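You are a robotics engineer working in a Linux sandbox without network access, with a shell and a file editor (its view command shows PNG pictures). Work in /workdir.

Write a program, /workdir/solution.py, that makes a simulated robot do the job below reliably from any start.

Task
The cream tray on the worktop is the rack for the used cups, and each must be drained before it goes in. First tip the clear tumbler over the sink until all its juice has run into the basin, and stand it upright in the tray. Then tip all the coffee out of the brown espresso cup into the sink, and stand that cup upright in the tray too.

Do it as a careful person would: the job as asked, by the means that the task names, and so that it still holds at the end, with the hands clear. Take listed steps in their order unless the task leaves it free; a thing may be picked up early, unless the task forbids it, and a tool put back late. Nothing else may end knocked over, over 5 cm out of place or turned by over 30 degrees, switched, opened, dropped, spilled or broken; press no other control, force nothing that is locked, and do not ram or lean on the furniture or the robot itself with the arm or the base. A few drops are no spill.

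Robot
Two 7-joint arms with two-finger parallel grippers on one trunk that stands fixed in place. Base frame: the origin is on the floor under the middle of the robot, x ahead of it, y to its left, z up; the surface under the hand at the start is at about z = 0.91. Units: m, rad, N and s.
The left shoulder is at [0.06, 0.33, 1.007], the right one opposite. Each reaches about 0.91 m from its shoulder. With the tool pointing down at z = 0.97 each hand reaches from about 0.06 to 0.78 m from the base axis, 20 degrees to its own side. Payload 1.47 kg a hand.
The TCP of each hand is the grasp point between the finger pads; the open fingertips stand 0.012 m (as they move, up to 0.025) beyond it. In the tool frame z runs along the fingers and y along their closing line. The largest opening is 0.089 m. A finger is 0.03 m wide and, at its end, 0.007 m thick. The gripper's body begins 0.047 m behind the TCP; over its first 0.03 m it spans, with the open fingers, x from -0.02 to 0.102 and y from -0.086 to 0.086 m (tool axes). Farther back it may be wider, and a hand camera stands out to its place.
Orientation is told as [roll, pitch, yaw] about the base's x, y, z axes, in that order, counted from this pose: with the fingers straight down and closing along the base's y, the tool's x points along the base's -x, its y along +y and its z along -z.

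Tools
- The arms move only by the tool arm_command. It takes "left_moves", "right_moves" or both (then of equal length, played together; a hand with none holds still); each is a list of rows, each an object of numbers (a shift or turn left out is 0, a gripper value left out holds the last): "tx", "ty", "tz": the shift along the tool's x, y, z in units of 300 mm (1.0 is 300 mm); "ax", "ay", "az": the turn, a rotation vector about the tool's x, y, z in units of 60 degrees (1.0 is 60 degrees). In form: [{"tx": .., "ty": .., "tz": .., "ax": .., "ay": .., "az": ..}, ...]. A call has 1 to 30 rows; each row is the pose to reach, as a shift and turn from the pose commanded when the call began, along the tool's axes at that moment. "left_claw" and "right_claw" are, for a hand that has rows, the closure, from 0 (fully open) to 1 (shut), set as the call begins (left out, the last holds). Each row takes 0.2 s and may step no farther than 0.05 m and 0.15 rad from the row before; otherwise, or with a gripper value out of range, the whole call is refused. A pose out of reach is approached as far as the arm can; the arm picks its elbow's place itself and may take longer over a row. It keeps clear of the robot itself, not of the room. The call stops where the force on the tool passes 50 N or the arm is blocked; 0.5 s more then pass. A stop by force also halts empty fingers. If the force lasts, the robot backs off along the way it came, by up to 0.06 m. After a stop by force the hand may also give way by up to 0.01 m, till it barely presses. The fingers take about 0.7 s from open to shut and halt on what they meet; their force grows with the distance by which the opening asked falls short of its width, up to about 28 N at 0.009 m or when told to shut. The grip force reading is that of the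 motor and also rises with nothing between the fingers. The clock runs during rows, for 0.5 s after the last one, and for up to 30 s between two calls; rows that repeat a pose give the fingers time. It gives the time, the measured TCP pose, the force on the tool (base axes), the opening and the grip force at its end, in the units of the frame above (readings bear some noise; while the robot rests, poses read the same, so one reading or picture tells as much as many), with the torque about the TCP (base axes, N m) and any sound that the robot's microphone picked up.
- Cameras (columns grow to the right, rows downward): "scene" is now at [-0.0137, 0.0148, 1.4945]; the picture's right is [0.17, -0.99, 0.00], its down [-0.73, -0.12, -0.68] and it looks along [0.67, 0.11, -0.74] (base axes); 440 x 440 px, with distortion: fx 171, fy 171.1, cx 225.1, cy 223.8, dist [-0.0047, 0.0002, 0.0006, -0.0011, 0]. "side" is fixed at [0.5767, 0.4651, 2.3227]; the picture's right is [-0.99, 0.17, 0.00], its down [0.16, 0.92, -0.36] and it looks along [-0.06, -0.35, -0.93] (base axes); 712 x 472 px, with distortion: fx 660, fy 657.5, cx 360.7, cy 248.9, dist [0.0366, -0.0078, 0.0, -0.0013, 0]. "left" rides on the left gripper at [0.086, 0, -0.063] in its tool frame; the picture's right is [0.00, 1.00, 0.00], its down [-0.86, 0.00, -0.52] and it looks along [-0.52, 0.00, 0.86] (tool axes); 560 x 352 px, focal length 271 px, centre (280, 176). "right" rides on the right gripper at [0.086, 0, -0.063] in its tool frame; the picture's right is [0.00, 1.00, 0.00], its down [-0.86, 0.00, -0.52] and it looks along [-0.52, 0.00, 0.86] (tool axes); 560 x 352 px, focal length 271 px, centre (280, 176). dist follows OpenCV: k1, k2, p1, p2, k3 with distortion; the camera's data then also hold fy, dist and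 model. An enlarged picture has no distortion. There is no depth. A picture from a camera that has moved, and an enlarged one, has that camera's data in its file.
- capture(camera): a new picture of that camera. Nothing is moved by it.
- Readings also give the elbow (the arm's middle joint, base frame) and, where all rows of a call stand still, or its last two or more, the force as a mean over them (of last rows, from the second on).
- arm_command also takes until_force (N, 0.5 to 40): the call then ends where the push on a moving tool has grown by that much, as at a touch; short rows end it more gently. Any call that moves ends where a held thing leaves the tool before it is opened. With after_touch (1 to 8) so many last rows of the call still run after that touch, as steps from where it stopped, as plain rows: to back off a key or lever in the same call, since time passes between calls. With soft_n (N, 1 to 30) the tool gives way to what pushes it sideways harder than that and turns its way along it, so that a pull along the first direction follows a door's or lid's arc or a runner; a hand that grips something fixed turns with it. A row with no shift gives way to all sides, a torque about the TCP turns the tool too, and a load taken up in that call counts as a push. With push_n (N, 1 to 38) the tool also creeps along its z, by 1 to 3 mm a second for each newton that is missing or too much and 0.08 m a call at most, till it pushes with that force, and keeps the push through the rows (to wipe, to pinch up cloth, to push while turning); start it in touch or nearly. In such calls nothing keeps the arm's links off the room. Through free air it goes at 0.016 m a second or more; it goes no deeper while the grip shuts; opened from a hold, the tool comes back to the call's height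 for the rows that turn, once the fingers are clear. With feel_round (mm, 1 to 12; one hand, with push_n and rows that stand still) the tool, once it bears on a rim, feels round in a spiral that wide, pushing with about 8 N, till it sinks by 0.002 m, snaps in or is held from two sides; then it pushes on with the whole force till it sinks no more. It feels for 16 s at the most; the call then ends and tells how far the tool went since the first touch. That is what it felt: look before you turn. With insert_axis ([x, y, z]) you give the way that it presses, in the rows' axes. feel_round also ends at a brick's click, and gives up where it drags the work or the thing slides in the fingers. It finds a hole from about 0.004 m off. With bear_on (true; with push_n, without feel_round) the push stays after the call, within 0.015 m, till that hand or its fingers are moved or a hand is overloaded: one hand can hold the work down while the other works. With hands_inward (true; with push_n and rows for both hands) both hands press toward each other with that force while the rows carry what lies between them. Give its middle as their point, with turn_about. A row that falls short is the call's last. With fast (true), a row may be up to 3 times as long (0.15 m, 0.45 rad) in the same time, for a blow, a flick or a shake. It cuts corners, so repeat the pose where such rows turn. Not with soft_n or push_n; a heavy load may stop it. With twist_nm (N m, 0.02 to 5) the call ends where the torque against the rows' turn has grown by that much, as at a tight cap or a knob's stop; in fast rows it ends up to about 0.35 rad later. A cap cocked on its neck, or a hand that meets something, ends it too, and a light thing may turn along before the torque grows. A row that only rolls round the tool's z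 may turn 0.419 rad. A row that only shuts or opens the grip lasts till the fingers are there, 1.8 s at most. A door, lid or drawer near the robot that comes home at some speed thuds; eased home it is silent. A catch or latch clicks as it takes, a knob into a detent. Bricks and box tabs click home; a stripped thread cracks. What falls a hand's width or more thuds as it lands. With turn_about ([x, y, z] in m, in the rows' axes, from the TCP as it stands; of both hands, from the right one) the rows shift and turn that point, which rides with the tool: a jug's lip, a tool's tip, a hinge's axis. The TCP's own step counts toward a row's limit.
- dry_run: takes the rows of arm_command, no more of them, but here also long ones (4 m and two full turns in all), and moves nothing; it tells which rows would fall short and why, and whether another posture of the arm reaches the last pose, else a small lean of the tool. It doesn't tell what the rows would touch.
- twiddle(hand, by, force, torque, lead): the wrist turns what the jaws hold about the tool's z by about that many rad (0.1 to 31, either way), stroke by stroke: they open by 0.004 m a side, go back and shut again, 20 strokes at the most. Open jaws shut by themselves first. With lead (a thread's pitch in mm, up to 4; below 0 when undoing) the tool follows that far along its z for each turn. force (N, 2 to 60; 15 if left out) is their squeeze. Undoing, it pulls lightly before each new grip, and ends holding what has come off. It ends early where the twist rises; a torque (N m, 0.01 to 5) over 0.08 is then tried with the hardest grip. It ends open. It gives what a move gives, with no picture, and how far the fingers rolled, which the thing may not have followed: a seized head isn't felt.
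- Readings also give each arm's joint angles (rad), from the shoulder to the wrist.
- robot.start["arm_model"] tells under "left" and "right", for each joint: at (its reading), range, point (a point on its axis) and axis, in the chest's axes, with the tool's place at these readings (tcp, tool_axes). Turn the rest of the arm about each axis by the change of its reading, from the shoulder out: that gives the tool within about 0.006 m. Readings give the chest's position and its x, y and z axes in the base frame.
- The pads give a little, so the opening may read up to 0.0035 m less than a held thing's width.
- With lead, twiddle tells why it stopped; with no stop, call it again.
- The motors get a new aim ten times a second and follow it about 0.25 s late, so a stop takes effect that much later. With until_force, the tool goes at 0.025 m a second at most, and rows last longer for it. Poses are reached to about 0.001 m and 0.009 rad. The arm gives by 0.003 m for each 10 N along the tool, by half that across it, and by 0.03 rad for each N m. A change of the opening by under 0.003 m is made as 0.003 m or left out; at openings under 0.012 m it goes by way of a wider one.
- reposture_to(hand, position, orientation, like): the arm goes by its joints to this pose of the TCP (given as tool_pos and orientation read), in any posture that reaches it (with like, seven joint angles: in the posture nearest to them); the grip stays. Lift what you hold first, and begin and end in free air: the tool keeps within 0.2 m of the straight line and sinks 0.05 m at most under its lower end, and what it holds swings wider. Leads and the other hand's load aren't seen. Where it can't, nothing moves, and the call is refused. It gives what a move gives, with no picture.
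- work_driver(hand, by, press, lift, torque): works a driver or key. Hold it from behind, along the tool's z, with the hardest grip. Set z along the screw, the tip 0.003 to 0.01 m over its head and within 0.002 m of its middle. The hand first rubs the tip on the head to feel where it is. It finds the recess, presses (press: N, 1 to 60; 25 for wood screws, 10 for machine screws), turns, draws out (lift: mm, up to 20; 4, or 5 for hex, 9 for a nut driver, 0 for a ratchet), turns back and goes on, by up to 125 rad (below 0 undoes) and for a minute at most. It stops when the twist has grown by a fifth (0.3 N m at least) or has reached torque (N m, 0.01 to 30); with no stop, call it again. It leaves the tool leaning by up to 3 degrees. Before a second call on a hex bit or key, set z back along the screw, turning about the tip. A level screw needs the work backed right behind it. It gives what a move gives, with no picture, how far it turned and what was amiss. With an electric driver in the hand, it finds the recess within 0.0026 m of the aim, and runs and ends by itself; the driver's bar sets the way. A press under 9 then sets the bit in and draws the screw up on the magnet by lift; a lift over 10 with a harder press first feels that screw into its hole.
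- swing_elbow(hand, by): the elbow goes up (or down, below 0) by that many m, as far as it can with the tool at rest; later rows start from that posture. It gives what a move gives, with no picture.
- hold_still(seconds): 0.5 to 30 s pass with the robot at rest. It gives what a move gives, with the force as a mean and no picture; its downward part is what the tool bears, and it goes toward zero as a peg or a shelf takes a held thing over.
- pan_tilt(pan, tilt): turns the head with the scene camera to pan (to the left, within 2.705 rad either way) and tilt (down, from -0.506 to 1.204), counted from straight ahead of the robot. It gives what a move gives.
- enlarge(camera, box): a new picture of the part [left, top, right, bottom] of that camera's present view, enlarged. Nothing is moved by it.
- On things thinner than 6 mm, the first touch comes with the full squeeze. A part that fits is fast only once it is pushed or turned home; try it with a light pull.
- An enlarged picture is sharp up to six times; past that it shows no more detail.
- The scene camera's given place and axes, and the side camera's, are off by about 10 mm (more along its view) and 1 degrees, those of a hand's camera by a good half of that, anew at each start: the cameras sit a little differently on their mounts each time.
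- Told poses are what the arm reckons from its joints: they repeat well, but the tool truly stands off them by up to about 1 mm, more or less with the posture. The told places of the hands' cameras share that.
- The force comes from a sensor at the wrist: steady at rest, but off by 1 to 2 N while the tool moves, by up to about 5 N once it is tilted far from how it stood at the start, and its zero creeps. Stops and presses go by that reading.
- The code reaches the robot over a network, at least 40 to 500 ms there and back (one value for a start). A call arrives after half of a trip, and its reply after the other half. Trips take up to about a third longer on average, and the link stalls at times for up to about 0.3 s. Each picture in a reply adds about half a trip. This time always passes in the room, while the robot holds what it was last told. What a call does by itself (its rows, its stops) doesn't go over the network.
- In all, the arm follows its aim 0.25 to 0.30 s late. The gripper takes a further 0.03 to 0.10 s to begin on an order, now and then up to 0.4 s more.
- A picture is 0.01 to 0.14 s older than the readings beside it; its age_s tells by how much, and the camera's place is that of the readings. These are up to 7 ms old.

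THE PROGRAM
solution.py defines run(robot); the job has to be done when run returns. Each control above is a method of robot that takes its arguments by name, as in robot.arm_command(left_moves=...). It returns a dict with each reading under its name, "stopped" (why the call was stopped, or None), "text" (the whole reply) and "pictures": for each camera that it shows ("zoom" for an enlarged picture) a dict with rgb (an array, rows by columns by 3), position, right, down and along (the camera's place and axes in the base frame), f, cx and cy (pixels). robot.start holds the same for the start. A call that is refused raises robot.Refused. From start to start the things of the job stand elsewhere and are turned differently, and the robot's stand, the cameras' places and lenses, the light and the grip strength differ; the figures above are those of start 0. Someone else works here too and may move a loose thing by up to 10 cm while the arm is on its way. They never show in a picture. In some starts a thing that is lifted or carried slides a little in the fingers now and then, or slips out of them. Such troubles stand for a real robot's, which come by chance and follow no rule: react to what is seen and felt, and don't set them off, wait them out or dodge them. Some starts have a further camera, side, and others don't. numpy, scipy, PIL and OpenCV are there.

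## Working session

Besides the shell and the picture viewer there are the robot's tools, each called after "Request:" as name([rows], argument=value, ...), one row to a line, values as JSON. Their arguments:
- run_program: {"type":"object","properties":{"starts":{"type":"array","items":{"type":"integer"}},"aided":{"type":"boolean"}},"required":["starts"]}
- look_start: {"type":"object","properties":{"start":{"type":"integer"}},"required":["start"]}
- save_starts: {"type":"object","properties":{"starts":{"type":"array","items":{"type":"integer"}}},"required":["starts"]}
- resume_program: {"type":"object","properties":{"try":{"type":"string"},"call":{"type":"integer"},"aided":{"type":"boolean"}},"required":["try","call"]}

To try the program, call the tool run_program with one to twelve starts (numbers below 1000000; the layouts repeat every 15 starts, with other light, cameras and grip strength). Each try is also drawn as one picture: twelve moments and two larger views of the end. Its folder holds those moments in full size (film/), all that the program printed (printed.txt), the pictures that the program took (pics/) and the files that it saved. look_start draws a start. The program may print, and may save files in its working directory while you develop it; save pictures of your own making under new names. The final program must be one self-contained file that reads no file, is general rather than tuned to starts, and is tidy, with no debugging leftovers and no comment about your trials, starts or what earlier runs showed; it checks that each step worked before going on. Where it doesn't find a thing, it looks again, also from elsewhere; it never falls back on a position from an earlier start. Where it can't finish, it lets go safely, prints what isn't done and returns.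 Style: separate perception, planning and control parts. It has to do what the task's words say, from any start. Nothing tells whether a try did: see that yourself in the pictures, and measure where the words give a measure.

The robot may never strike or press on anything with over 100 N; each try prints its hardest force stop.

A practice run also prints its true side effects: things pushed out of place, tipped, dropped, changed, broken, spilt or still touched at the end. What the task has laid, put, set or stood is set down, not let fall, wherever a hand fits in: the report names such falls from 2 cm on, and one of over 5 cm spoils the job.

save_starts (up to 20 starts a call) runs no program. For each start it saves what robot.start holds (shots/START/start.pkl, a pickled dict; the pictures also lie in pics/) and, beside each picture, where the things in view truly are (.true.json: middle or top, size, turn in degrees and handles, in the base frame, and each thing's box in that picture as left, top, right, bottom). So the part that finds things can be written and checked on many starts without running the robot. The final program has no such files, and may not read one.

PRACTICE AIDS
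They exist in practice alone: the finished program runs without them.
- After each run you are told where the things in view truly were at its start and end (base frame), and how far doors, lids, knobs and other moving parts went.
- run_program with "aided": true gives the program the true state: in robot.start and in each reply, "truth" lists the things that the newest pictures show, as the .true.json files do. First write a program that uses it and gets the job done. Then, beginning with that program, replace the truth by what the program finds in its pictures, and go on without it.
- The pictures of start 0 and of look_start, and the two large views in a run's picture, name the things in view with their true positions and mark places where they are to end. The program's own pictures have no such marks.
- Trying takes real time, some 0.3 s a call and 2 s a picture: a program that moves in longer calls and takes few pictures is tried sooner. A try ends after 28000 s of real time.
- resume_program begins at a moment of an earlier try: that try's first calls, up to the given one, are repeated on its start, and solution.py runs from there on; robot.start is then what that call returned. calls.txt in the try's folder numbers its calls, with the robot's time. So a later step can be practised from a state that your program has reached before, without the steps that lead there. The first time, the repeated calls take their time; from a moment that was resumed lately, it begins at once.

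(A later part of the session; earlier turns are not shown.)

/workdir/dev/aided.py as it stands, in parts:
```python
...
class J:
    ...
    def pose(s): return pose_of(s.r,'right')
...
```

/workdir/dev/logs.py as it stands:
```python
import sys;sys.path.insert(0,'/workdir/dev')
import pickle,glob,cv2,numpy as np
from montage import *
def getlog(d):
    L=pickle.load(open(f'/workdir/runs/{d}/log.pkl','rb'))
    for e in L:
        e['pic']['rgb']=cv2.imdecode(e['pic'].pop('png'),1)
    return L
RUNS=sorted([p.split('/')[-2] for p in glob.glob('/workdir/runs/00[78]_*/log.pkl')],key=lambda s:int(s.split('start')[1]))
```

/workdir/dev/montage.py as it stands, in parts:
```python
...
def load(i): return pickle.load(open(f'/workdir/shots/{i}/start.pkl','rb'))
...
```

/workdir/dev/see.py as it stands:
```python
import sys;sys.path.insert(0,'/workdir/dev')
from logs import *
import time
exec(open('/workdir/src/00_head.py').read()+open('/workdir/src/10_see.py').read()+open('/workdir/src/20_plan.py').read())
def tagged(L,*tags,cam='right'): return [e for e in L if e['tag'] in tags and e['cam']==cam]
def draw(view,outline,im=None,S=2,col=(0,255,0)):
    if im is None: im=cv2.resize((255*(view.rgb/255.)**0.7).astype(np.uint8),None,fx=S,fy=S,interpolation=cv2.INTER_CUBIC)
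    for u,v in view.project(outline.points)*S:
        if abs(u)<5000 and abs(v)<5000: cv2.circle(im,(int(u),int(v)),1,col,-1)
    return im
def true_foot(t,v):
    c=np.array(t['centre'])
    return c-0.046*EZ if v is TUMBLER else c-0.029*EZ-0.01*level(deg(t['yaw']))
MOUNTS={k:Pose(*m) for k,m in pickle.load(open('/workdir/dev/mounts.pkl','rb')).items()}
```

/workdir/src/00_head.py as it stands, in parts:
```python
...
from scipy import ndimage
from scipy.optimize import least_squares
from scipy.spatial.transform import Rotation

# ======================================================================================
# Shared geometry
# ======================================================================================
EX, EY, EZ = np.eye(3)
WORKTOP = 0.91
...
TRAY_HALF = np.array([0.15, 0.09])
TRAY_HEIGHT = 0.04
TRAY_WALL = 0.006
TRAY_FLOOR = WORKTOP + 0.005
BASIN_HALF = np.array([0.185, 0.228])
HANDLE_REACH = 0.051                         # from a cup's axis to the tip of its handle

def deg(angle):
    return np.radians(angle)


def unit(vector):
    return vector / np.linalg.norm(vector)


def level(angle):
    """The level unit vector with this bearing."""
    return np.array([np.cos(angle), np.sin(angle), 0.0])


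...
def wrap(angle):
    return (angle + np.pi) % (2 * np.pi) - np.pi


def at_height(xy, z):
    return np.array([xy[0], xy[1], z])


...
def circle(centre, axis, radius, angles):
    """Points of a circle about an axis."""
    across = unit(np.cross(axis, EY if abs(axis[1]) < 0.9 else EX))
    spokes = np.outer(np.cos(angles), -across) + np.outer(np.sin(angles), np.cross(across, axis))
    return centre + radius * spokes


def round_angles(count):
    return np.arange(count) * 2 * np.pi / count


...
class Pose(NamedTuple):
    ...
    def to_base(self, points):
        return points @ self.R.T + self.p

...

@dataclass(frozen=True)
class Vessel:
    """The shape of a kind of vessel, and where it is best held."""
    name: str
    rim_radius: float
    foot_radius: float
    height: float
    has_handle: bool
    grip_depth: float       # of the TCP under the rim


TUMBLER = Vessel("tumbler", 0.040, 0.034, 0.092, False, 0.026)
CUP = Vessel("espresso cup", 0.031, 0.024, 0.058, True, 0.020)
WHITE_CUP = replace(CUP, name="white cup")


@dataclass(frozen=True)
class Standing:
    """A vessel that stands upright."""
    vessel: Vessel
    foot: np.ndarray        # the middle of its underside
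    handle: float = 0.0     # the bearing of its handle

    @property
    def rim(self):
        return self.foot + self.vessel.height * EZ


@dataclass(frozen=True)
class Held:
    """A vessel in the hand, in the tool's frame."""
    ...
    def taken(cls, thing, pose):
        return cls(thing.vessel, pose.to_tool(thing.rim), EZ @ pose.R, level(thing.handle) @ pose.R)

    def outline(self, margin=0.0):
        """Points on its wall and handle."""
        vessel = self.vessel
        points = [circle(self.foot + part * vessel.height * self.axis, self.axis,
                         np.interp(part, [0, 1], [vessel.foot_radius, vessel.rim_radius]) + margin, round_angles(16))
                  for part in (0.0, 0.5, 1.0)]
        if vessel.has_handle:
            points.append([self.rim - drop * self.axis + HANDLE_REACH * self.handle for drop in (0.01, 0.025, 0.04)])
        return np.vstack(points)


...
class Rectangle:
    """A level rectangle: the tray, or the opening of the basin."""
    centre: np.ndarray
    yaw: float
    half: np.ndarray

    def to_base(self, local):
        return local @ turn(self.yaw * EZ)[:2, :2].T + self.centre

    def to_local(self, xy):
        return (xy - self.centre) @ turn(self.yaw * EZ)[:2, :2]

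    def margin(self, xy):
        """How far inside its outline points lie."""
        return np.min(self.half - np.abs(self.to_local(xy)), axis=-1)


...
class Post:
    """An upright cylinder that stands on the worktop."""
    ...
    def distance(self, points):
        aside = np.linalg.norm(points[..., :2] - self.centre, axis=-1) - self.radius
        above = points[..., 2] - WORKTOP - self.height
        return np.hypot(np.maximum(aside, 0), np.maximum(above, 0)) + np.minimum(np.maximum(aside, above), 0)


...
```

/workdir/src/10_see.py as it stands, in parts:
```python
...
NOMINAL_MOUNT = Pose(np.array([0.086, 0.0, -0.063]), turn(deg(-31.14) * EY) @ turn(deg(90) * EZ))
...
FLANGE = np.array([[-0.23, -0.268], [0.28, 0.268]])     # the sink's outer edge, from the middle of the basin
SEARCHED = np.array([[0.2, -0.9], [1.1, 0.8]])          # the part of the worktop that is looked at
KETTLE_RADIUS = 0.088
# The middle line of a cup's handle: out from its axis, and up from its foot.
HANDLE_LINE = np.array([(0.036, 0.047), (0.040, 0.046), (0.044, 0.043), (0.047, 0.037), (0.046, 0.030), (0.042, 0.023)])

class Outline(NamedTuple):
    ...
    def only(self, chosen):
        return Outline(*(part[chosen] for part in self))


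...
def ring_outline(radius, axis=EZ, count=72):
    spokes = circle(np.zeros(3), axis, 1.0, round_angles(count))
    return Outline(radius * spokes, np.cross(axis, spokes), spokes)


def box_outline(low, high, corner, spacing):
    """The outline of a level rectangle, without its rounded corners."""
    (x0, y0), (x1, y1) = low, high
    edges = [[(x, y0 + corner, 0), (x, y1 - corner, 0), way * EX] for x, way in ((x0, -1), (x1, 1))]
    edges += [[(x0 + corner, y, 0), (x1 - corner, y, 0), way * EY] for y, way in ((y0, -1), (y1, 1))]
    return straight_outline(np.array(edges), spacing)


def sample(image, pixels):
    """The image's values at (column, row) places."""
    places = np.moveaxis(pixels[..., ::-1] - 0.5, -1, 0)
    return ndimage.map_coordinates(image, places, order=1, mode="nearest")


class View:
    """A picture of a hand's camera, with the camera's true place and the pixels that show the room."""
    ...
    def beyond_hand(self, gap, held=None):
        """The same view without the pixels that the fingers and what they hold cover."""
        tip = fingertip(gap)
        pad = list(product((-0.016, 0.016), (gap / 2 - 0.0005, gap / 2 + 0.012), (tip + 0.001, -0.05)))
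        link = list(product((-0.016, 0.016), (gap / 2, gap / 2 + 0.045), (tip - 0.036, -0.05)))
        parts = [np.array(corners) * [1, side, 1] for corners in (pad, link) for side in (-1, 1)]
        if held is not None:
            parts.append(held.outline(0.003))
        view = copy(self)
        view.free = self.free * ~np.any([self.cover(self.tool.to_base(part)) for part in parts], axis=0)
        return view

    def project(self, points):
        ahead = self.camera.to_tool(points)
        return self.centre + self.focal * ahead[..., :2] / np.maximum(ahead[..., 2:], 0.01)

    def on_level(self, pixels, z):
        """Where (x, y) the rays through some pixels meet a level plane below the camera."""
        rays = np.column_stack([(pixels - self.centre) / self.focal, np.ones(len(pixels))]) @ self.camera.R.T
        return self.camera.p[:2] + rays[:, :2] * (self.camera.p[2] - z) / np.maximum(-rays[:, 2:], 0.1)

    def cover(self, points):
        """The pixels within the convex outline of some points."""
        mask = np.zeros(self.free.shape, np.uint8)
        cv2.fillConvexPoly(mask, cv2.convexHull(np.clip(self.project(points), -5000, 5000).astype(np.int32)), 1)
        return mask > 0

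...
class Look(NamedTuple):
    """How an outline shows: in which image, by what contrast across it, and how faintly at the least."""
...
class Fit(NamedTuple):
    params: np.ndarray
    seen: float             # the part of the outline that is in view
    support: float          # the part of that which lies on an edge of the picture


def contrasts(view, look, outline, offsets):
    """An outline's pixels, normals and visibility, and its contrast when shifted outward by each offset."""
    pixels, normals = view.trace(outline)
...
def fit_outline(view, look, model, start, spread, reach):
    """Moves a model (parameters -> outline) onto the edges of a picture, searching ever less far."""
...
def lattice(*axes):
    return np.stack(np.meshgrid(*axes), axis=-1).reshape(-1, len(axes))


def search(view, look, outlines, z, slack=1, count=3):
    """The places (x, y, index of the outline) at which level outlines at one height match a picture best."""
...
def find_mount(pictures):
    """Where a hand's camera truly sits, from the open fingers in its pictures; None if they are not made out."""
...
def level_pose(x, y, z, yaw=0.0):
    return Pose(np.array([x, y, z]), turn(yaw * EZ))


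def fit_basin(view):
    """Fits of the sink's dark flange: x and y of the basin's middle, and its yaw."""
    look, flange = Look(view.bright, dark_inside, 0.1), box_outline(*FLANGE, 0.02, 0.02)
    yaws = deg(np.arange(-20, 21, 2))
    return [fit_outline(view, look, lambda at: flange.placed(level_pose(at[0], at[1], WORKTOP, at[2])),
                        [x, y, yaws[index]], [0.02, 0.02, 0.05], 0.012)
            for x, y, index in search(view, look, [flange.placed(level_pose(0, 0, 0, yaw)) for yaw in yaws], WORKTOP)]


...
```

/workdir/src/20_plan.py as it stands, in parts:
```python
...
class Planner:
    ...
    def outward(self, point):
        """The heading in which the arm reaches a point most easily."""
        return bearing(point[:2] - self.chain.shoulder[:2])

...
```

```bash
cd /workdir && python - <<'EOF'
s=open('src/00_head.py').read()
s=s.replace("from scipy.optimize import least_squares\n","from scipy.optimize import least_squares\nfrom scipy.sparse import coo_matrix\nfrom scipy.sparse.csgraph import dijkstra\nfrom scipy.spatial import cKDTree\n")
s=s.replace("""HANDLE_REACH = 0.051   ""","""FRONT_EDGE = 0.32                            # from the middle of the basin to the worktop's front
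HANDLE_REACH = 0.051   """)
s=s.replace("TRAY_FLOOR = WORKTOP + 0.005","TRAY_FLOOR = WORKTOP + 0.004")
s=s.replace("    handle: float = 0.0     # the bearing of its handle","    handle: float = None    # the bearing of its handle, if that is known")
s=s.replace("level(thing.handle) @ pose.R)","level(thing.handle or 0.0) @ pose.R)")
s=s.replace("""    height: float

    def distance(self, points):
        aside""","""    height: float

    @property
    def top(self):
        return WORKTOP + self.height

    def distance(self, points):
        aside""").replace("above = points[..., 2] - WORKTOP - self.height","above = points[..., 2] - self.top")
s=s.replace("""    half: np.ndarray

    def distance(self, points):
        beyond""","""    half: np.ndarray

    @property
    def top(self):
        return self.centre[2] + self.half[2]

    def distance(self, points):
        beyond""")
a=s.index("@dataclass\nclass Scene")
s=s[:a]+'''@dataclass
class Scene:
    """What has been seen so far."""
    basin: Rectangle = None
    tray: Rectangle = None
    vessels: dict = field(default_factory=dict)     # Vessel -> Standing
    clutter: list = field(default_factory=list)     # Posts
    tray_in_doubt: bool = False                     # it was not where it should have shown
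    changes: int = 0                                # how often a thing has turned up in a new place

    def in_tray(self, xy):
        return self.tray is not None and self.tray.margin(xy[:2]) > 0

    def floor(self, xy):
        """The height at which a thing stands there."""
        return TRAY_FLOOR if self.in_tray(xy) else WORKTOP

    def footing(self, xy):
        """How far places lie from the nearest drop: the basin or the worktop's front edge."""
        return np.minimum(-self.basin.margin(xy), self.basin.to_local(xy)[..., 0] + FRONT_EDGE)

'''
open('src/00_head.py','w').write(s)

s=open('src/10_see.py').read()
s=s[:s.index("def fit_basin")]
s=s.replace("""    support: float          # the part of that which lies on an edge of the picture
""","""    support: float          # the part of that which lies on an edge of the picture

    def holds(self, seen=0.5, support=0.7):
        return self.seen >= seen and self.support >= support
""")
s+='''def ring_values(view, image, centre, axis, radii):
    """An image's values on some rings about an axis, as far as they are in view."""
    pixels = view.project(np.vstack([circle(centre, axis, radius, round_angles(36)) for radius in radii]))
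    return sample(image, pixels)[sample(view.free, pixels) > 0]


def find_basin(view):
    """The basin's opening, from the sink's dark flange; None if that is not made out."""
    look, flange = Look(view.bright, dark_inside, 0.1), box_outline(*FLANGE, 0.02, 0.02)
    yaws = deg(np.arange(-20, 21, 2))
    for x, y, index in search(view, look, [flange.placed(level_pose(0, 0, 0, yaw)) for yaw in yaws], WORKTOP):
        fit = fit_outline(view, look, lambda at: flange.placed(level_pose(at[0], at[1], WORKTOP, at[2])),
                          [x, y, yaws[index]], [0.02, 0.02, 0.05], 0.012)
        if fit.holds(seen=0.65, support=0.75):
            return Rectangle(fit.params[:2], fit.params[2], BASIN_HALF)
    return None


def tray_look(view):
    return Look(view.cream, light_inside, 0.05, 0.003)


def fit_tray(view, start):
    """A fit of the cream tray's silhouette: x, y and yaw."""
    top = box_outline(-TRAY_HALF, TRAY_HALF, 0.012, 0.01)
    placed = top.placed(level_pose(start[0], start[1], WORKTOP + TRAY_HEIGHT, start[2]))
    wall_shows = np.sum((view.camera.p - placed.points) * placed.outward, axis=1) > 0.02
    silhouette = top._replace(points=top.points - np.outer(wall_shows, (TRAY_HEIGHT - 0.004) * EZ))
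    return fit_outline(view, tray_look(view),
                       lambda at: silhouette.placed(level_pose(at[0], at[1], WORKTOP + TRAY_HEIGHT, at[2])),
                       start, [0.01, 0.01, 0.05], 0.018)


def search_tray(view):
    """The best fit of the tray anywhere in the picture, or None."""
    top, yaws = box_outline(-TRAY_HALF, TRAY_HALF, 0.012, 0.02), deg(np.arange(-90, 90, 4))
    places = search(view, tray_look(view), [top.placed(level_pose(0, 0, 0, yaw)) for yaw in yaws],
                    WORKTOP + TRAY_HEIGHT, slack=2)
    fits = [fit_tray(view, (x, y, yaws[index])) for x, y, index in places]
    return max((fit for fit in fits if fit.holds(seen=0.7, support=0.75)), key=lambda fit: fit.support, default=None)


def update_tray(view, scene):
    """Follows the tray from where it was, and searches for it if it is not there."""
    old, fit = scene.tray, None
    if old is not None:
        fit = fit_tray(view, (*old.centre, old.yaw))
        if fit.seen < 0.15:
            return
    if fit is None or fit.support < 0.78 or scene.tray_in_doubt:
        fit = search_tray(view)
    scene.tray_in_doubt = fit is None
    if fit is not None:
        scene.tray = Rectangle(fit.params[:2], fit.params[2], TRAY_HALF)
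        corners = scene.tray.to_base(lattice([-1, 1], [-1, 1]) * TRAY_HALF)
        scene.changes += old is None or np.abs(old.margin(corners)).max() > MOVED


def rim_look(view, vessel):
    """How a standing vessel's rim shows, and the radius at which it does."""
    if vessel is TUMBLER:
        return Look(view.bright, dark_line, 0.07, 0.0022), 0.0376
    if vessel is CUP:
        return Look(view.bright - 2 * view.red, dark_inside, 0.2), 0.0313
    return Look(view.bright, pale_rim, 0.04, 0.003), 0.0303


def fit_rim(view, vessel, start):
    """A fit of a standing vessel's rim: its middle."""
    look, radius = rim_look(view, vessel)
    ring = ring_outline(radius)
    if vessel is CUP:   # on the near side its rim hardly stands out from its own wall
        ring = ring.only(np.sum((view.camera.p - start - ring.points) * ring.outward, axis=1) < 0.03)
    return fit_outline(view, look, lambda at: ring.placed(level_pose(*at)), start, [0.005, 0.005, 0.001], 0.004)


def rim_places(view, vessel, known):
    """Where a vessel may stand: first its last place, then the best matches in the picture."""
    if known is not None:
        yield known.foot[:2]
    look, radius = rim_look(view, vessel)
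    for x, y, _ in search(view, look, [ring_outline(radius, count=48)], WORKTOP + vessel.height, count=4):
        yield np.array([x, y])


def has_colour(view, vessel, rim):
    """Whether the inside of a rim has this vessel's colour."""
    bright, warm = (ring_values(view, image, rim, EZ, (0.01, 0.02, 0.026)) for image in (view.bright, view.warm))
    if vessel is CUP:
        return np.median(bright) < 0.3 and np.percentile(warm, 75) > 0.25
    return np.median(bright) > 0.27 and (vessel is TUMBLER or np.percentile(warm, 75) < 0.12)


def find_handle(view, foot):
    """The bearing of the brown cup's handle, or None where it does not show plainly."""
    body = Held(replace(CUP, has_handle=False), foot + CUP.height * EZ, EZ, EX)
    shows = view.free * ~view.cover(body.outline(0.002))
    brown = np.clip(view.warm / 0.25, 0, 1) * (view.bright < 0.6)
    angles = round_angles(120)
    pixels = view.project(foot + np.array([HANDLE_LINE @ [level(angle), EZ] for angle in angles]))
    scores = np.sum(sample(shows, pixels) * (sample(brown, pixels) - 0.4), axis=1)
    scores = ndimage.gaussian_filter1d(scores, 1, mode="wrap")
    return wrap(angles[scores.argmax()]) if scores.max() > 0.3 else None


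def update_vessel(view, scene, vessel):
    """Follows a standing vessel or finds it anew; tells whether the picture shows it."""
    old = scene.vessels.get(vessel)
    taken = [thing.foot[:2] for other, thing in scene.vessels.items() if vessel is WHITE_CUP and other is not vessel]
    for place in rim_places(view, vessel, old):
        fit = fit_rim(view, vessel, at_height(place, scene.floor(place) + vessel.height))
        place = fit.params[:2]
        if (fit.holds(support=0.8 if vessel is WHITE_CUP else 0.65) and has_colour(view, vessel, fit.params)
                and all(np.linalg.norm(place - other) > 0.055 for other in taken)
                and (scene.basin is None or scene.footing(place) > 0)):
            foot = at_height(place, scene.floor(place))
            moved = old is None or np.linalg.norm(foot - old.foot) > MOVED
            handle = find_handle(view, foot) if vessel is CUP else None
            scene.vessels[vessel] = Standing(vessel, foot, old.handle if handle is None and not moved else handle)
            scene.changes += moved
            return True
    return False


def find_kettles(view):
    """The kettle, from the near half of its black base."""
    look, ring = Look(view.bright, dark_inside, 0.25), ring_outline(KETTLE_RADIUS)
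    for x, y, _ in search(view, look, [ring], WORKTOP + 0.005):
        half = ring.only(ring.outward[:, :2] @ unit(view.camera.p[:2] - (x, y)) > 0.1)
        fit = fit_outline(view, look, lambda at: half.placed(level_pose(*at, WORKTOP + 0.005)), (x, y), [0.02, 0.02], 0.015)
        if fit.holds(seen=0.7, support=0.8):
            return [Post(fit.params, KETTLE_RADIUS + 0.01, 0.25)]
    return []


def find_bottles(view):
    """Green things, each taken to be as big as the soap bottle."""
    green = ndimage.binary_opening((view.green > 0.2) & (view.free > 0))
    labels, count = ndimage.label(ndimage.binary_dilation(green, iterations=6))
    posts = []
    for label in range(1, count + 1):
        pixels = np.argwhere(green & (labels == label))[:, ::-1]
        if len(pixels) > 100:
            spokes = view.on_level(pixels, WORKTOP) - view.camera.p[:2]
            reach = np.linalg.norm(spokes, axis=1).min() + 0.025
            posts.append(Post(view.camera.p[:2] + reach * unit(spokes.mean(axis=0)), 0.05, 0.18))
    return posts


def update_clutter(view, scene):
    for post in find_kettles(view) + find_bottles(view):
        if all(np.linalg.norm(post.centre - known.centre) > 0.025 for known in scene.clutter):
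            scene.clutter.append(post)


def fit_held(view, held):
    """A fit of a held vessel's rim: its middle in the tool's frame."""
    if held.vessel is TUMBLER:
        look, radius = Look(np.log(view.bright + 0.1), light_inside, 0.2), 0.0363
    else:
        look, radius = Look(view.warm, light_inside, 0.12), 0.0313
    ring = ring_outline(radius, held.axis)

    def fit_from(slide):
        return fit_outline(view, look, lambda rim: ring.placed(Pose(rim, np.eye(3))).placed(view.tool),
                           held.rim + slide, [0.005, 0.002, 0.005], 0.003)

    unmoved = fit_from(0.0)
    if unmoved.support > 0.85:
        return unmoved
    slides = lattice([0.0, -0.008, 0.008], np.arange(-0.048, 0.017, 0.008)) @ [np.cross(EY, held.axis), held.axis]
    return max([unmoved, *map(fit_from, slides)], key=lambda fit: fit.support)


def holds_liquid(view, held):
    """Whether a pool covers the bottom of an upright held vessel: orange in the clear one, black in the brown one."""
    bottom = view.tool.to_base(held.foot + 0.012 * held.axis)
    warm = np.median(ring_values(view, view.warm, bottom, EZ, (0.003, 0.007, 0.011)))
    return warm > 0.25 if held.vessel is TUMBLER else warm < 0.095

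'''
s=s.replace("KETTLE_RADIUS = 0.088\n","KETTLE_RADIUS = 0.088\nMOVED = 0.012                                           # a thing seen farther than this from its place has moved\n")
open('src/10_see.py','w').write(s)
EOF
cd dev && cat > t4.py <<'EOF'
from see import *
np.set_printoptions(legacy='1.25',precision=3,suppress=True)
for d in RUNS:
    L=getlog(d);m=MOUNTS[d];sk=np.array(L[0]['truth']['sink bowl']['centre'][:2]);sc=Scene();T={}
    sc.basin=find_basin(View(L[0]['pic'],NOMINAL_MOUNT).beyond_hand(.089));out=[]
    t0=time.time();n=0
    for e in L:
        T.update(e['truth'])
        if e['cam']!='right' or e['read']['right_finger_gap']<0.085: continue
        v=View(e['pic'],m).beyond_hand(e['read']['right_finger_gap']);n+=1
        update_tray(v,sc)
        if sc.tray_in_doubt and e['tag']!='s0': out.append(e['tag']+' doubt')
        if sc.tray is not None and np.linalg.norm(sc.tray.centre-T['bread tray']['centre'][:2])>0.008: out.append(e['tag']+' tray %.3f'%np.linalg.norm(sc.tray.centre-T['bread tray']['centre'][:2]))
        for ves,key in((TUMBLER,'tumbler'),(CUP,'cup'),(WHITE_CUP,'white')):
            if update_vessel(v,sc,ves):
                err=np.linalg.norm(sc.vessels[ves].foot[:2]-true_foot(T[key],ves)[:2]) if key in T else 9
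                if err>0.008: out.append(f"{e['tag']} {key} {err:.3f} {sc.vessels[ves].foot}")
            elif e['tag'].split('_')[-1]==ves.name: out.append(f"{e['tag']} {key} unseen")
        if e['tag'] in('front','back'): update_clutter(v,sc)
        if e['tag']=='back': out.append('missing %s'%[x.name for x in(TUMBLER,CUP,WHITE_CUP) if x not in sc.vessels])
    print(d,'%.2f'%((time.time()-t0)/n),sc.basin.centre-sk,[(p.centre-sk,p.height) for p in sc.clutter],out)
EOF
python t4.py
```

```text
Traceback (most recent call last):
  File "/workdir/dev/t4.py", line 21, in <module>
    print(d,'%.2f'%((time.time()-t0)/n),sc.basin.centre-sk,[(p.centre-sk,p.height) for p in sc.clutter],out)
                                        ^^^^^^^^^^^^^^^
AttributeError: 'NoneType' object has no attribute 'centre'
```

```bash
cd /workdir/dev && python - <<'EOF'
from see import *
np.set_printoptions(legacy='1.25',precision=3,suppress=True)
ims=[]
for d in RUNS:
    L=getlog(d);sk=np.array(L[0]['truth']['sink bowl']['centre'][:2]);i=int(d.split('start')[1])
    m=find_mount([load(i)['pictures']['left'],L[0]['pic']])
    view=View(L[0]['pic'],m).beyond_hand(.089)
    look, flange = Look(view.bright, dark_inside, 0.1), box_outline(*FLANGE, 0.02, 0.02)
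    yaws = deg(np.arange(-20, 21, 2));o=[]
    for x, y, index in search(view, look, [flange.placed(level_pose(0, 0, 0, yaw)) for yaw in yaws], WORKTOP):
        f = fit_outline(view, look, lambda at: flange.placed(level_pose(at[0], at[1], WORKTOP, at[2])),[x, y, yaws[index]], [0.02, 0.02, 0.05], 0.012)
        o.append((f.params-[*sk,0],round(f.seen,2),round(f.support,2)))
    print(d,o)
EOF
```

```text
007_start0 [(array([ 0.01 ,  0.005, -0.01 ]), 0.85, 0.97), (array([ 0.048,  0.006, -0.003]), 0.86, 0.78), (array([ 0.011,  0.046, -0.014]), 0.87, 0.6)]
007_start1 [(array([0.001, 0.003, 0.004]), 0.83, 0.91), (array([-0.109,  0.002, -0.003]), 0.87, 0.74), (array([ 0.001, -0.036,  0.009]), 0.84, 0.6)]
007_start2 [(array([0.004, 0.   , 0.004]), 0.83, 0.92), (array([ 0.005, -0.039, -0.005]), 0.77, 0.66), (array([0.004, 0.039, 0.008]), 0.84, 0.59)]
008_start3 [(array([ 0.012,  0.004, -0.012]), 0.84, 0.94), (array([ 0.012, -0.033, -0.019]), 0.85, 0.66), (array([0.049, 0.006, 0.001]), 0.83, 0.78)]
008_start4 [(array([ 0.002, -0.002, -0.003]), 0.83, 0.95), (array([ 0.04 , -0.002, -0.005]), 0.85, 0.78), (array([-0.106, -0.001, -0.006]), 0.77, 0.63)]
008_start5 [(array([ 0.008,  0.001, -0.008]), 0.85, 0.91), (array([ 0.047,  0.   , -0.007]), 0.84, 0.69), (array([ 0.007, -0.038, -0.014]), 0.82, 0.62)]
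008_start6 [(array([0.004, 0.005, 0.004]), 0.84, 0.94), (array([ 0.004, -0.034,  0.004]), 0.78, 0.7), (array([0.004, 0.046, 0.001]), 0.84, 0.58)]
008_start7 [(array([ 0.002, -0.005, -0.007]), 0.87, 0.96), (array([ 0.003,  0.032, -0.013]), 0.86, 0.58), (array([ 0.002, -0.043, -0.008]), 0.84, 0.59)]
008_start8 [(array([0.005, 0.002, 0.005]), 0.83, 0.94), (array([ 0.005, -0.036,  0.003]), 0.82, 0.64), (array([-0.103,  0.002, -0.01 ]), 0.81, 0.86)]
008_start9 [(array([0.007, 0.002, 0.002]), 0.84, 0.86), (array([ 0.007, -0.036, -0.005]), 0.85, 0.62), (array([0.046, 0.002, 0.003]), 0.83, 0.76)]
008_start10 [(array([0.004, 0.003, 0.01 ]), 0.81, 0.99), (array([0.041, 0.004, 0.011]), 0.83, 0.8), (array([0.003, 0.045, 0.01 ]), 0.86, 0.61)]
008_start11 [(array([0.002, 0.002, 0.004]), 0.87, 0.92), (array([0.041, 0.002, 0.001]), 0.86, 0.72), (array([-0.101,  0.002,  0.002]), 0.9, 0.59)]
008_start12 [(array([ 0.004, -0.001,  0.001]), 0.83, 0.91), (array([ 0.005, -0.039, -0.008]), 0.83, 0.6), (array([ 0.043, -0.001, -0.001]), 0.82, 0.73)]
008_start13 [(array([0.005, 0.004, 0.007]), 0.83, 0.93), (array([-0.102,  0.004,  0.004]), 0.85, 0.8), (array([ 0.007, -0.034, -0.011]), 0.82, 0.68)]
008_start14 [(array([ 0.   , -0.   ,  0.004]), 0.85, 0.94), (array([ 0.   , -0.038,  0.002]), 0.79, 0.65), (array([ 0.038, -0.   ,  0.005]), 0.84, 0.76)]
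```

```bash
cd /workdir && python - <<'EOF'
s=open('src/10_see.py').read()
a=s.index("def find_basin");b=s.index("def tray_look")
s=s[:a]+'''def find_basin(view):
    """The basin's opening, from the sink's dark flange; None if that is not made out."""
    look, flange = Look(view.bright, dark_inside, 0.1), box_outline(*FLANGE, 0.02, 0.02)
    yaws = deg(np.arange(-20, 21, 2))
    x, y, index = search(view, look, [flange.placed(level_pose(0, 0, 0, yaw)) for yaw in yaws], WORKTOP)[0]
    fit = fit_outline(view, look, lambda at: flange.placed(level_pose(*at)),
                      [x, y, WORKTOP, yaws[index]], [0.02, 0.02, 0.003, 0.05], 0.012)
    return Rectangle(fit.params[:2], fit.params[3], BASIN_HALF) if fit.holds(seen=0.65, support=0.75) else None


'''+s[b:]
open('src/10_see.py','w').write(s)
t=open('dev/t4.py').read()
t=t.replace("View(L[0]['pic'],NOMINAL_MOUNT)","View(L[0]['pic'],find_mount([load(int(d.split('start')[1]))['pictures']['left'],L[0]['pic']]))")
open('dev/t4.py','w').write(t)
EOF
cd dev && python - <<'EOF'
from see import *
np.set_printoptions(legacy='1.25',precision=3,suppress=True)
for d in RUNS:
    L=getlog(d);sk=np.array(L[0]['truth']['sink bowl']['centre'][:2]);i=int(d.split('start')[1]);o=[]
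    for m in (find_mount([load(i)['pictures']['left'],L[0]['pic']]),NOMINAL_MOUNT):
        view=View(L[0]['pic'],m).beyond_hand(.089)
        look, flange = Look(view.bright, dark_inside, 0.1), box_outline(*FLANGE, 0.02, 0.02)
        yaws = deg(np.arange(-20, 21, 2))
        x, y, index = search(view, look, [flange.placed(level_pose(0, 0, 0, yaw)) for yaw in yaws], WORKTOP)[0]
        f = fit_outline(view, look, lambda at: flange.placed(level_pose(*at)),[x, y, WORKTOP, yaws[index]], [0.02, 0.02, 0.003, 0.05], 0.012)
        o.append((f.params-[*sk,WORKTOP,0],round(f.seen,2),round(f.support,2)))
    print(d,o)
EOF
python t4.py
```

```text
007_start0 [(array([0.006, 0.007, 0.004, 0.004]), 0.84, 0.98), (array([0.001, 0.016, 0.015, 0.007]), 0.83, 0.95)]
007_start1 [(array([ 0.002,  0.002, -0.002,  0.005]), 0.83, 0.91), (array([-0.   ,  0.003, -0.005, -0.001]), 0.83, 0.92)]
007_start2 [(array([0.003, 0.   , 0.003, 0.006]), 0.83, 0.89), (array([-0.004, -0.003,  0.011,  0.011]), 0.85, 0.89)]
008_start3 [(array([ 0.008,  0.006,  0.005, -0.006]), 0.84, 0.9), (array([0.007, 0.009, 0.005, 0.004]), 0.85, 0.9)]
008_start4 [(array([ 0.002, -0.002, -0.001, -0.003]), 0.83, 0.95), (array([ 0.006, -0.009, -0.01 , -0.008]), 0.83, 0.89)]
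008_start5 [(array([ 0.004,  0.001,  0.006, -0.008]), 0.85, 0.87), (array([ 0.005, -0.001, -0.   , -0.015]), 0.85, 0.92)]
008_start6 [(array([0.003, 0.005, 0.   , 0.005]), 0.84, 0.94), (array([-0.002, -0.001,  0.001,  0.011]), 0.85, 0.92)]
008_start7 [(array([-0.   , -0.005,  0.003, -0.005]), 0.88, 0.93), (array([ 0.004, -0.004,  0.001, -0.006]), 0.86, 0.93)]
008_start8 [(array([0.003, 0.002, 0.003, 0.004]), 0.83, 0.94), (array([-0.003,  0.001,  0.003,  0.005]), 0.84, 0.94)]
008_start9 [(array([0.005, 0.002, 0.003, 0.005]), 0.84, 0.86), (array([0.002, 0.002, 0.002, 0.007]), 0.85, 0.87)]
008_start10 [(array([0.003, 0.004, 0.   , 0.01 ]), 0.81, 0.99), (array([0.003, 0.009, 0.006, 0.009]), 0.8, 0.98)]
008_start11 [(array([0.   , 0.002, 0.002, 0.005]), 0.87, 0.92), (array([ 0.007,  0.005, -0.005,  0.01 ]), 0.85, 0.91)]
008_start12 [(array([ 0.001, -0.001,  0.003,  0.004]), 0.83, 0.95), (array([-0.007, -0.002,  0.004,  0.007]), 0.85, 0.95)]
008_start13 [(array([0.003, 0.004, 0.002, 0.007]), 0.83, 0.92), (array([-0.004,  0.007,  0.015,  0.   ]), 0.84, 0.91)]
008_start14 [(array([-0.001,  0.   ,  0.002,  0.004]), 0.84, 0.94), (array([-0.005, -0.001,  0.008, -0.003]), 0.85, 0.94)]
007_start0 0.33 [0.006 0.007] [(array([ 0.035, -0.83 ]), 0.25), (array([ 0.203, -0.353]), 0.18), (array([ 0.24 , -0.903]), 0.18)] ['missing []', 'at_tumbler tumbler unseen']
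007_start1 0.32 [0.002 0.002] [(array([ 0.031, -0.827]), 0.25), (array([ 0.205, -0.349]), 0.18), (array([ 0.247, -0.895]), 0.18)] ['missing []', 'pre_tumbler white 0.400 [ 0.473 -0.048  0.91 ]', 'at_tumbler tumbler unseen']
007_start2 0.31 [0.003 0.   ] [(array([ 0.033, -0.832]), 0.25), (array([ 0.262, -0.326]), 0.18), (array([ 0.24 , -0.907]), 0.18), (array([ 0.205, -0.352]), 0.18)] ['missing []', 'at_tumbler tumbler unseen', 'front2 tumbler 0.009 [ 0.637 -0.051  0.914]', 'end tumbler 0.009 [ 0.64  -0.054  0.914]']
008_start3 0.38 [0.008 0.006] [(array([ 0.034, -0.827]), 0.25), (array([ 0.205, -0.351]), 0.18), (array([ 0.242, -0.896]), 0.18)] ['missing []', 'pre_tumbler white 0.293 [ 0.397 -0.082  0.91 ]', 'at_tumbler tumbler unseen', 'at_tumbler white 0.293 [ 0.403 -0.084  0.91 ]', 'pre_espresso cup white 0.399 [ 0.593 -0.058  0.914]']
008_start4 0.33 [ 0.002 -0.002] [(array([ 0.21, -0.35]), 0.18), (array([ 0.243, -0.903]), 0.18)] ['missing []', 'at_tumbler tumbler unseen', 'pre_espresso cup white 0.360 [ 0.558 -0.145  0.914]']
008_start5 0.33 [0.004 0.001] [(array([ 0.037, -0.829]), 0.25), (array([ 0.269, -0.319]), 0.18), (array([ 0.246, -0.906]), 0.18), (array([ 0.208, -0.349]), 0.18)] ['front tumbler 0.009 [ 0.509 -0.473  0.91 ]', 'missing []', 'at_tumbler tumbler unseen']
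008_start6 0.34 [0.003 0.005] [(array([ 0.024, -0.826]), 0.25), (array([ 0.198, -0.353]), 0.18), (array([ 0.228, -0.897]), 0.18)] ['front tray 0.017', 'front white 0.009 [ 0.412 -0.47   0.91 ]', 'missing []', 'at_tumbler tumbler unseen']
008_start7 0.31 [-0.    -0.005] [(array([ 0.034, -0.831]), 0.25), (array([ 0.265, -0.322]), 0.18), (array([ 0.243, -0.909]), 0.18), (array([ 0.206, -0.352]), 0.18)] ['missing []', 'at_tumbler tumbler unseen', 'front2 tumbler 0.008 [ 0.639 -0.04   0.914]']
008_start8 0.29 [0.003 0.002] [(array([ 0.039, -0.831]), 0.25), (array([ 0.25 , -0.914]), 0.18), (array([ 0.215, -0.346]), 0.18)] ['missing []', 'at_tumbler tumbler unseen']
008_start9 0.28 [0.005 0.002] [(array([ 0.039, -0.828]), 0.25), (array([ 0.217, -0.345]), 0.18), (array([ 0.251, -0.904]), 0.18)] ['s0 tumbler 0.009 [ 0.496 -0.14   0.91 ]', 'front tray 0.009', 'missing []', 'at_tumbler tumbler unseen', 'front2 white 0.009 [ 0.487 -0.362  0.91 ]']
008_start10 0.29 [0.003 0.004] [(array([ 0.034, -0.827]), 0.25), (array([ 0.269, -0.326]), 0.18), (array([ 0.248, -0.899]), 0.18), (array([ 0.209, -0.345]), 0.18)] ['missing []', 'at_tumbler tumbler unseen']
008_start11 0.33 [0.    0.002] [(array([ 0.033, -0.827]), 0.25), (array([ 0.206, -0.351]), 0.18), (array([ 0.24 , -0.897]), 0.18)] ['missing []', 'pre_tumbler white 0.329 [ 0.409 -0.11   0.91 ]', 'at_tumbler tumbler unseen', 'put_espresso cup tray 0.013', 'end tumbler 0.009 [ 0.785 -0.176  0.914]']
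008_start12 0.33 [ 0.001 -0.001] [(array([ 0.037, -0.826]), 0.25), (array([ 0.21 , -0.347]), 0.18), (array([ 0.248, -0.897]), 0.18)] ['missing []', 'at_tumbler tumbler unseen', 'front2 white 0.010 [ 0.501 -0.361  0.91 ]']
008_start13 0.34 [0.003 0.004] [(array([ 0.031, -0.829]), 0.25), (array([ 0.205, -0.353]), 0.18), (array([ 0.246, -0.899]), 0.18)] ['front doubt', 'missing []', 'pre_tumbler white 0.305 [ 0.446 -0.07   0.91 ]', 'at_tumbler tumbler unseen', 'end tumbler 0.010 [0.736 0.013 0.914]']
008_start14 0.29 [-0.001  0.   ] [(array([ 0.032, -0.825]), 0.25), (array([ 0.266, -0.317]), 0.18), (array([ 0.239, -0.899]), 0.18), (array([ 0.207, -0.346]), 0.18)] ['missing []', 'at_tumbler tumbler unseen']
```

```bash
cd /workdir && python - <<'EOF'
s=open('src/10_see.py').read()
a=s.index("def rim_places");b=s.index("def has_colour")
s=s[:a]+s[b:]
a=s.index("def update_vessel");b=s.index("def find_bottles")
s=s[:a]+'''def rim_fits(view, scene, vessel):
    """Fits of a vessel's rim: first at its last place, then at the best matches in the picture."""
    def fit_at(place):
        return fit_rim(view, vessel, at_height(place, scene.floor(place) + vessel.height))

    if vessel in scene.vessels:
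        again = fit_at(scene.vessels[vessel].foot)
        yield again
        if again.seen < 0.5 and vessel is WHITE_CUP:
            return
    look, radius = rim_look(view, vessel)
    for place in search(view, look, [ring_outline(radius, count=48)], WORKTOP + vessel.height, count=4):
        yield fit_at(np.array(place[:2]))


def update_vessel(view, scene, vessel):
    """Follows a standing vessel or finds it anew; tells whether the picture shows it."""
    if vessel is WHITE_CUP:     # its pale rim is easily mistaken for a part of the others
        view = view.without([thing.outline() for thing in scene.vessels.values() if thing.vessel is not vessel])
    for fit in rim_fits(view, scene, vessel):
        foot = at_height(fit.params, scene.floor(fit.params))
        if (fit.holds(support=0.8 if vessel is WHITE_CUP else 0.65) and has_colour(view, vessel, fit.params)
                and (scene.basin is None or scene.footing(foot[:2]) > 0)):
            old = scene.vessels.get(vessel)
            moved = old is None or np.linalg.norm(foot - old.foot) > MOVED
            handle = find_handle(view, foot) if vessel is CUP else None
            scene.vessels[vessel] = Standing(vessel, foot, old.handle if handle is None and not moved else handle)
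            scene.changes += moved
            return True
    return False


def find_kettles(view):
    """The kettle, from the near half of its black base."""
    look, ring = Look(np.minimum(view.bright, 0.45), dark_inside, 0.12), ring_outline(KETTLE_RADIUS)
    for x, y, _ in search(view, look, [ring], WORKTOP + 0.005):
        half = ring.only(ring.outward[:, :2] @ unit(view.camera.p[:2] - (x, y)) > 0.1)
        fit = fit_outline(view, look, lambda at: half.placed(level_pose(*at, WORKTOP + 0.005)),
                          (x, y), [0.02, 0.02], 0.015)
        if fit.holds(seen=0.7, support=0.6):
            return [Post(fit.params, KETTLE_RADIUS + 0.01, 0.25)]
    return []


'''+s[b:]
s=s.replace('''        if held is not None:
            parts.append(held.outline(0.003))
        view = copy(self)
        view.free = self.free * ~np.any([self.cover(self.tool.to_base(part)) for part in parts], axis=0)
        return view
''','''        if held is not None:
            parts.append(held.outline(0.003))
        return self.without([self.tool.to_base(part) for part in parts])

    def without(self, bodies):
        """The same view without the pixels that some bodies cover, each given by points on it."""
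        view = copy(self)
        for points in bodies:
            view.free = view.free * ~self.cover(points)
        return view
''')
s=s.replace('''    body = Held(replace(CUP, has_handle=False), foot + CUP.height * EZ, EZ, EX)
    shows = view.free * ~view.cover(body.outline(0.002))
''','''    shows = view.without([Standing(CUP, foot).outline(0.002)]).free
''')
open('src/10_see.py','w').write(s)

s=open('src/00_head.py').read()
s=s.replace('''    grip_depth: float       # of the TCP under the rim
''','''    grip_depth: float       # of the TCP under the rim

    def wall(self, foot, axis, margin):
        """Points on its wall."""
        return np.vstack([circle(foot + part * self.height * axis, axis,
                                 np.interp(part, [0, 1], [self.foot_radius, self.rim_radius]) + margin, round_angles(16))
                          for part in (0.0, 0.5, 1.0)])
''')
s=s.replace('''        return self.foot + self.vessel.height * EZ
''','''        return self.foot + self.vessel.height * EZ

    def outline(self, margin=0.0):
        return self.vessel.wall(self.foot, EZ, margin)
''')
a=s.index("        vessel = self.vessel\n        points");b=s.index("@dataclass(frozen=True)\nclass Rectangle")
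s=s[:a]+'''        drops = (0.01, 0.025, 0.04) if self.vessel.has_handle else ()
        handle = [self.rim - drop * self.axis + HANDLE_REACH * self.handle for drop in drops]
        return np.vstack([self.vessel.wall(self.foot, self.axis, margin), *handle])


'''+s[b:]
open('src/00_head.py','w').write(s)
EOF
cd dev && sed -i "s/elif e\['tag'\].split('_')\[-1\]==ves.name:/elif e['tag'].split('_')[-1]==ves.name and e['tag']!='at_tumbler':/; s/if err>0.008/if err>0.011/" t4.py && python t4.py | cut -c1-330
```

```text
007_start0 0.24 [0.006 0.007] [(array([ 0.035, -0.831]), 0.25), (array([ 0.203, -0.353]), 0.18), (array([ 0.24 , -0.903]), 0.18)] ['missing []']
007_start1 0.23 [0.002 0.002] [(array([ 0.033, -0.828]), 0.25), (array([ 0.205, -0.349]), 0.18), (array([ 0.247, -0.895]), 0.18)] ['missing []']
007_start2 0.21 [0.003 0.   ] [(array([ 0.034, -0.833]), 0.25), (array([ 0.262, -0.326]), 0.18), (array([ 0.24 , -0.907]), 0.18), (array([ 0.205, -0.352]), 0.18)] ['missing []']
008_start3 0.25 [0.008 0.006] [(array([ 0.036, -0.829]), 0.25), (array([ 0.205, -0.351]), 0.18), (array([ 0.242, -0.896]), 0.18)] ['missing []']
008_start4 0.22 [ 0.002 -0.002] [(array([ 0.037, -0.829]), 0.25), (array([ 0.21, -0.35]), 0.18), (array([ 0.243, -0.903]), 0.18)] ['missing []']
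008_start5 0.22 [0.004 0.001] [(array([ 0.038, -0.831]), 0.25), (array([ 0.269, -0.319]), 0.18), (array([ 0.246, -0.906]), 0.18), (array([ 0.208, -0.349]), 0.18)] ['missing []']
008_start6 0.26 [0.003 0.005] [(array([ 0.025, -0.827]), 0.25), (array([ 0.198, -0.353]), 0.18), (array([ 0.228, -0.897]), 0.18)] ['front tray 0.017', 'missing []']
008_start7 0.22 [-0.    -0.005] [(array([ 0.035, -0.832]), 0.25), (array([ 0.265, -0.322]), 0.18), (array([ 0.243, -0.909]), 0.18), (array([ 0.206, -0.352]), 0.18)] ['missing []']
008_start8 0.20 [0.003 0.002] [(array([ 0.041, -0.832]), 0.25), (array([ 0.25 , -0.914]), 0.18), (array([ 0.215, -0.346]), 0.18)] ['missing []']
008_start9 0.21 [0.005 0.002] [(array([ 0.04, -0.83]), 0.25), (array([ 0.217, -0.345]), 0.18), (array([ 0.251, -0.904]), 0.18)] ['front tray 0.009', 'missing []']
008_start10 0.23 [0.003 0.004] [(array([ 0.035, -0.827]), 0.25), (array([ 0.269, -0.326]), 0.18), (array([ 0.248, -0.899]), 0.18), (array([ 0.209, -0.345]), 0.18)] ['missing []']
008_start11 0.25 [0.    0.002] [(array([ 0.033, -0.828]), 0.25), (array([ 0.206, -0.351]), 0.18), (array([ 0.24 , -0.897]), 0.18)] ['missing []', 'put_espresso cup tray 0.013']
008_start12 0.25 [ 0.001 -0.001] [(array([ 0.038, -0.826]), 0.25), (array([ 0.21 , -0.347]), 0.18), (array([ 0.248, -0.897]), 0.18)] ['missing []']
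008_start13 0.26 [0.003 0.004] [(array([ 0.032, -0.829]), 0.25), (array([ 0.205, -0.353]), 0.18), (array([ 0.246, -0.899]), 0.18)] ['front doubt', 'missing []']
008_start14 0.22 [-0.001  0.   ] [(array([ 0.033, -0.826]), 0.25), (array([ 0.266, -0.317]), 0.18), (array([ 0.239, -0.899]), 0.18), (array([ 0.207, -0.346]), 0.18)] ['missing []']
```

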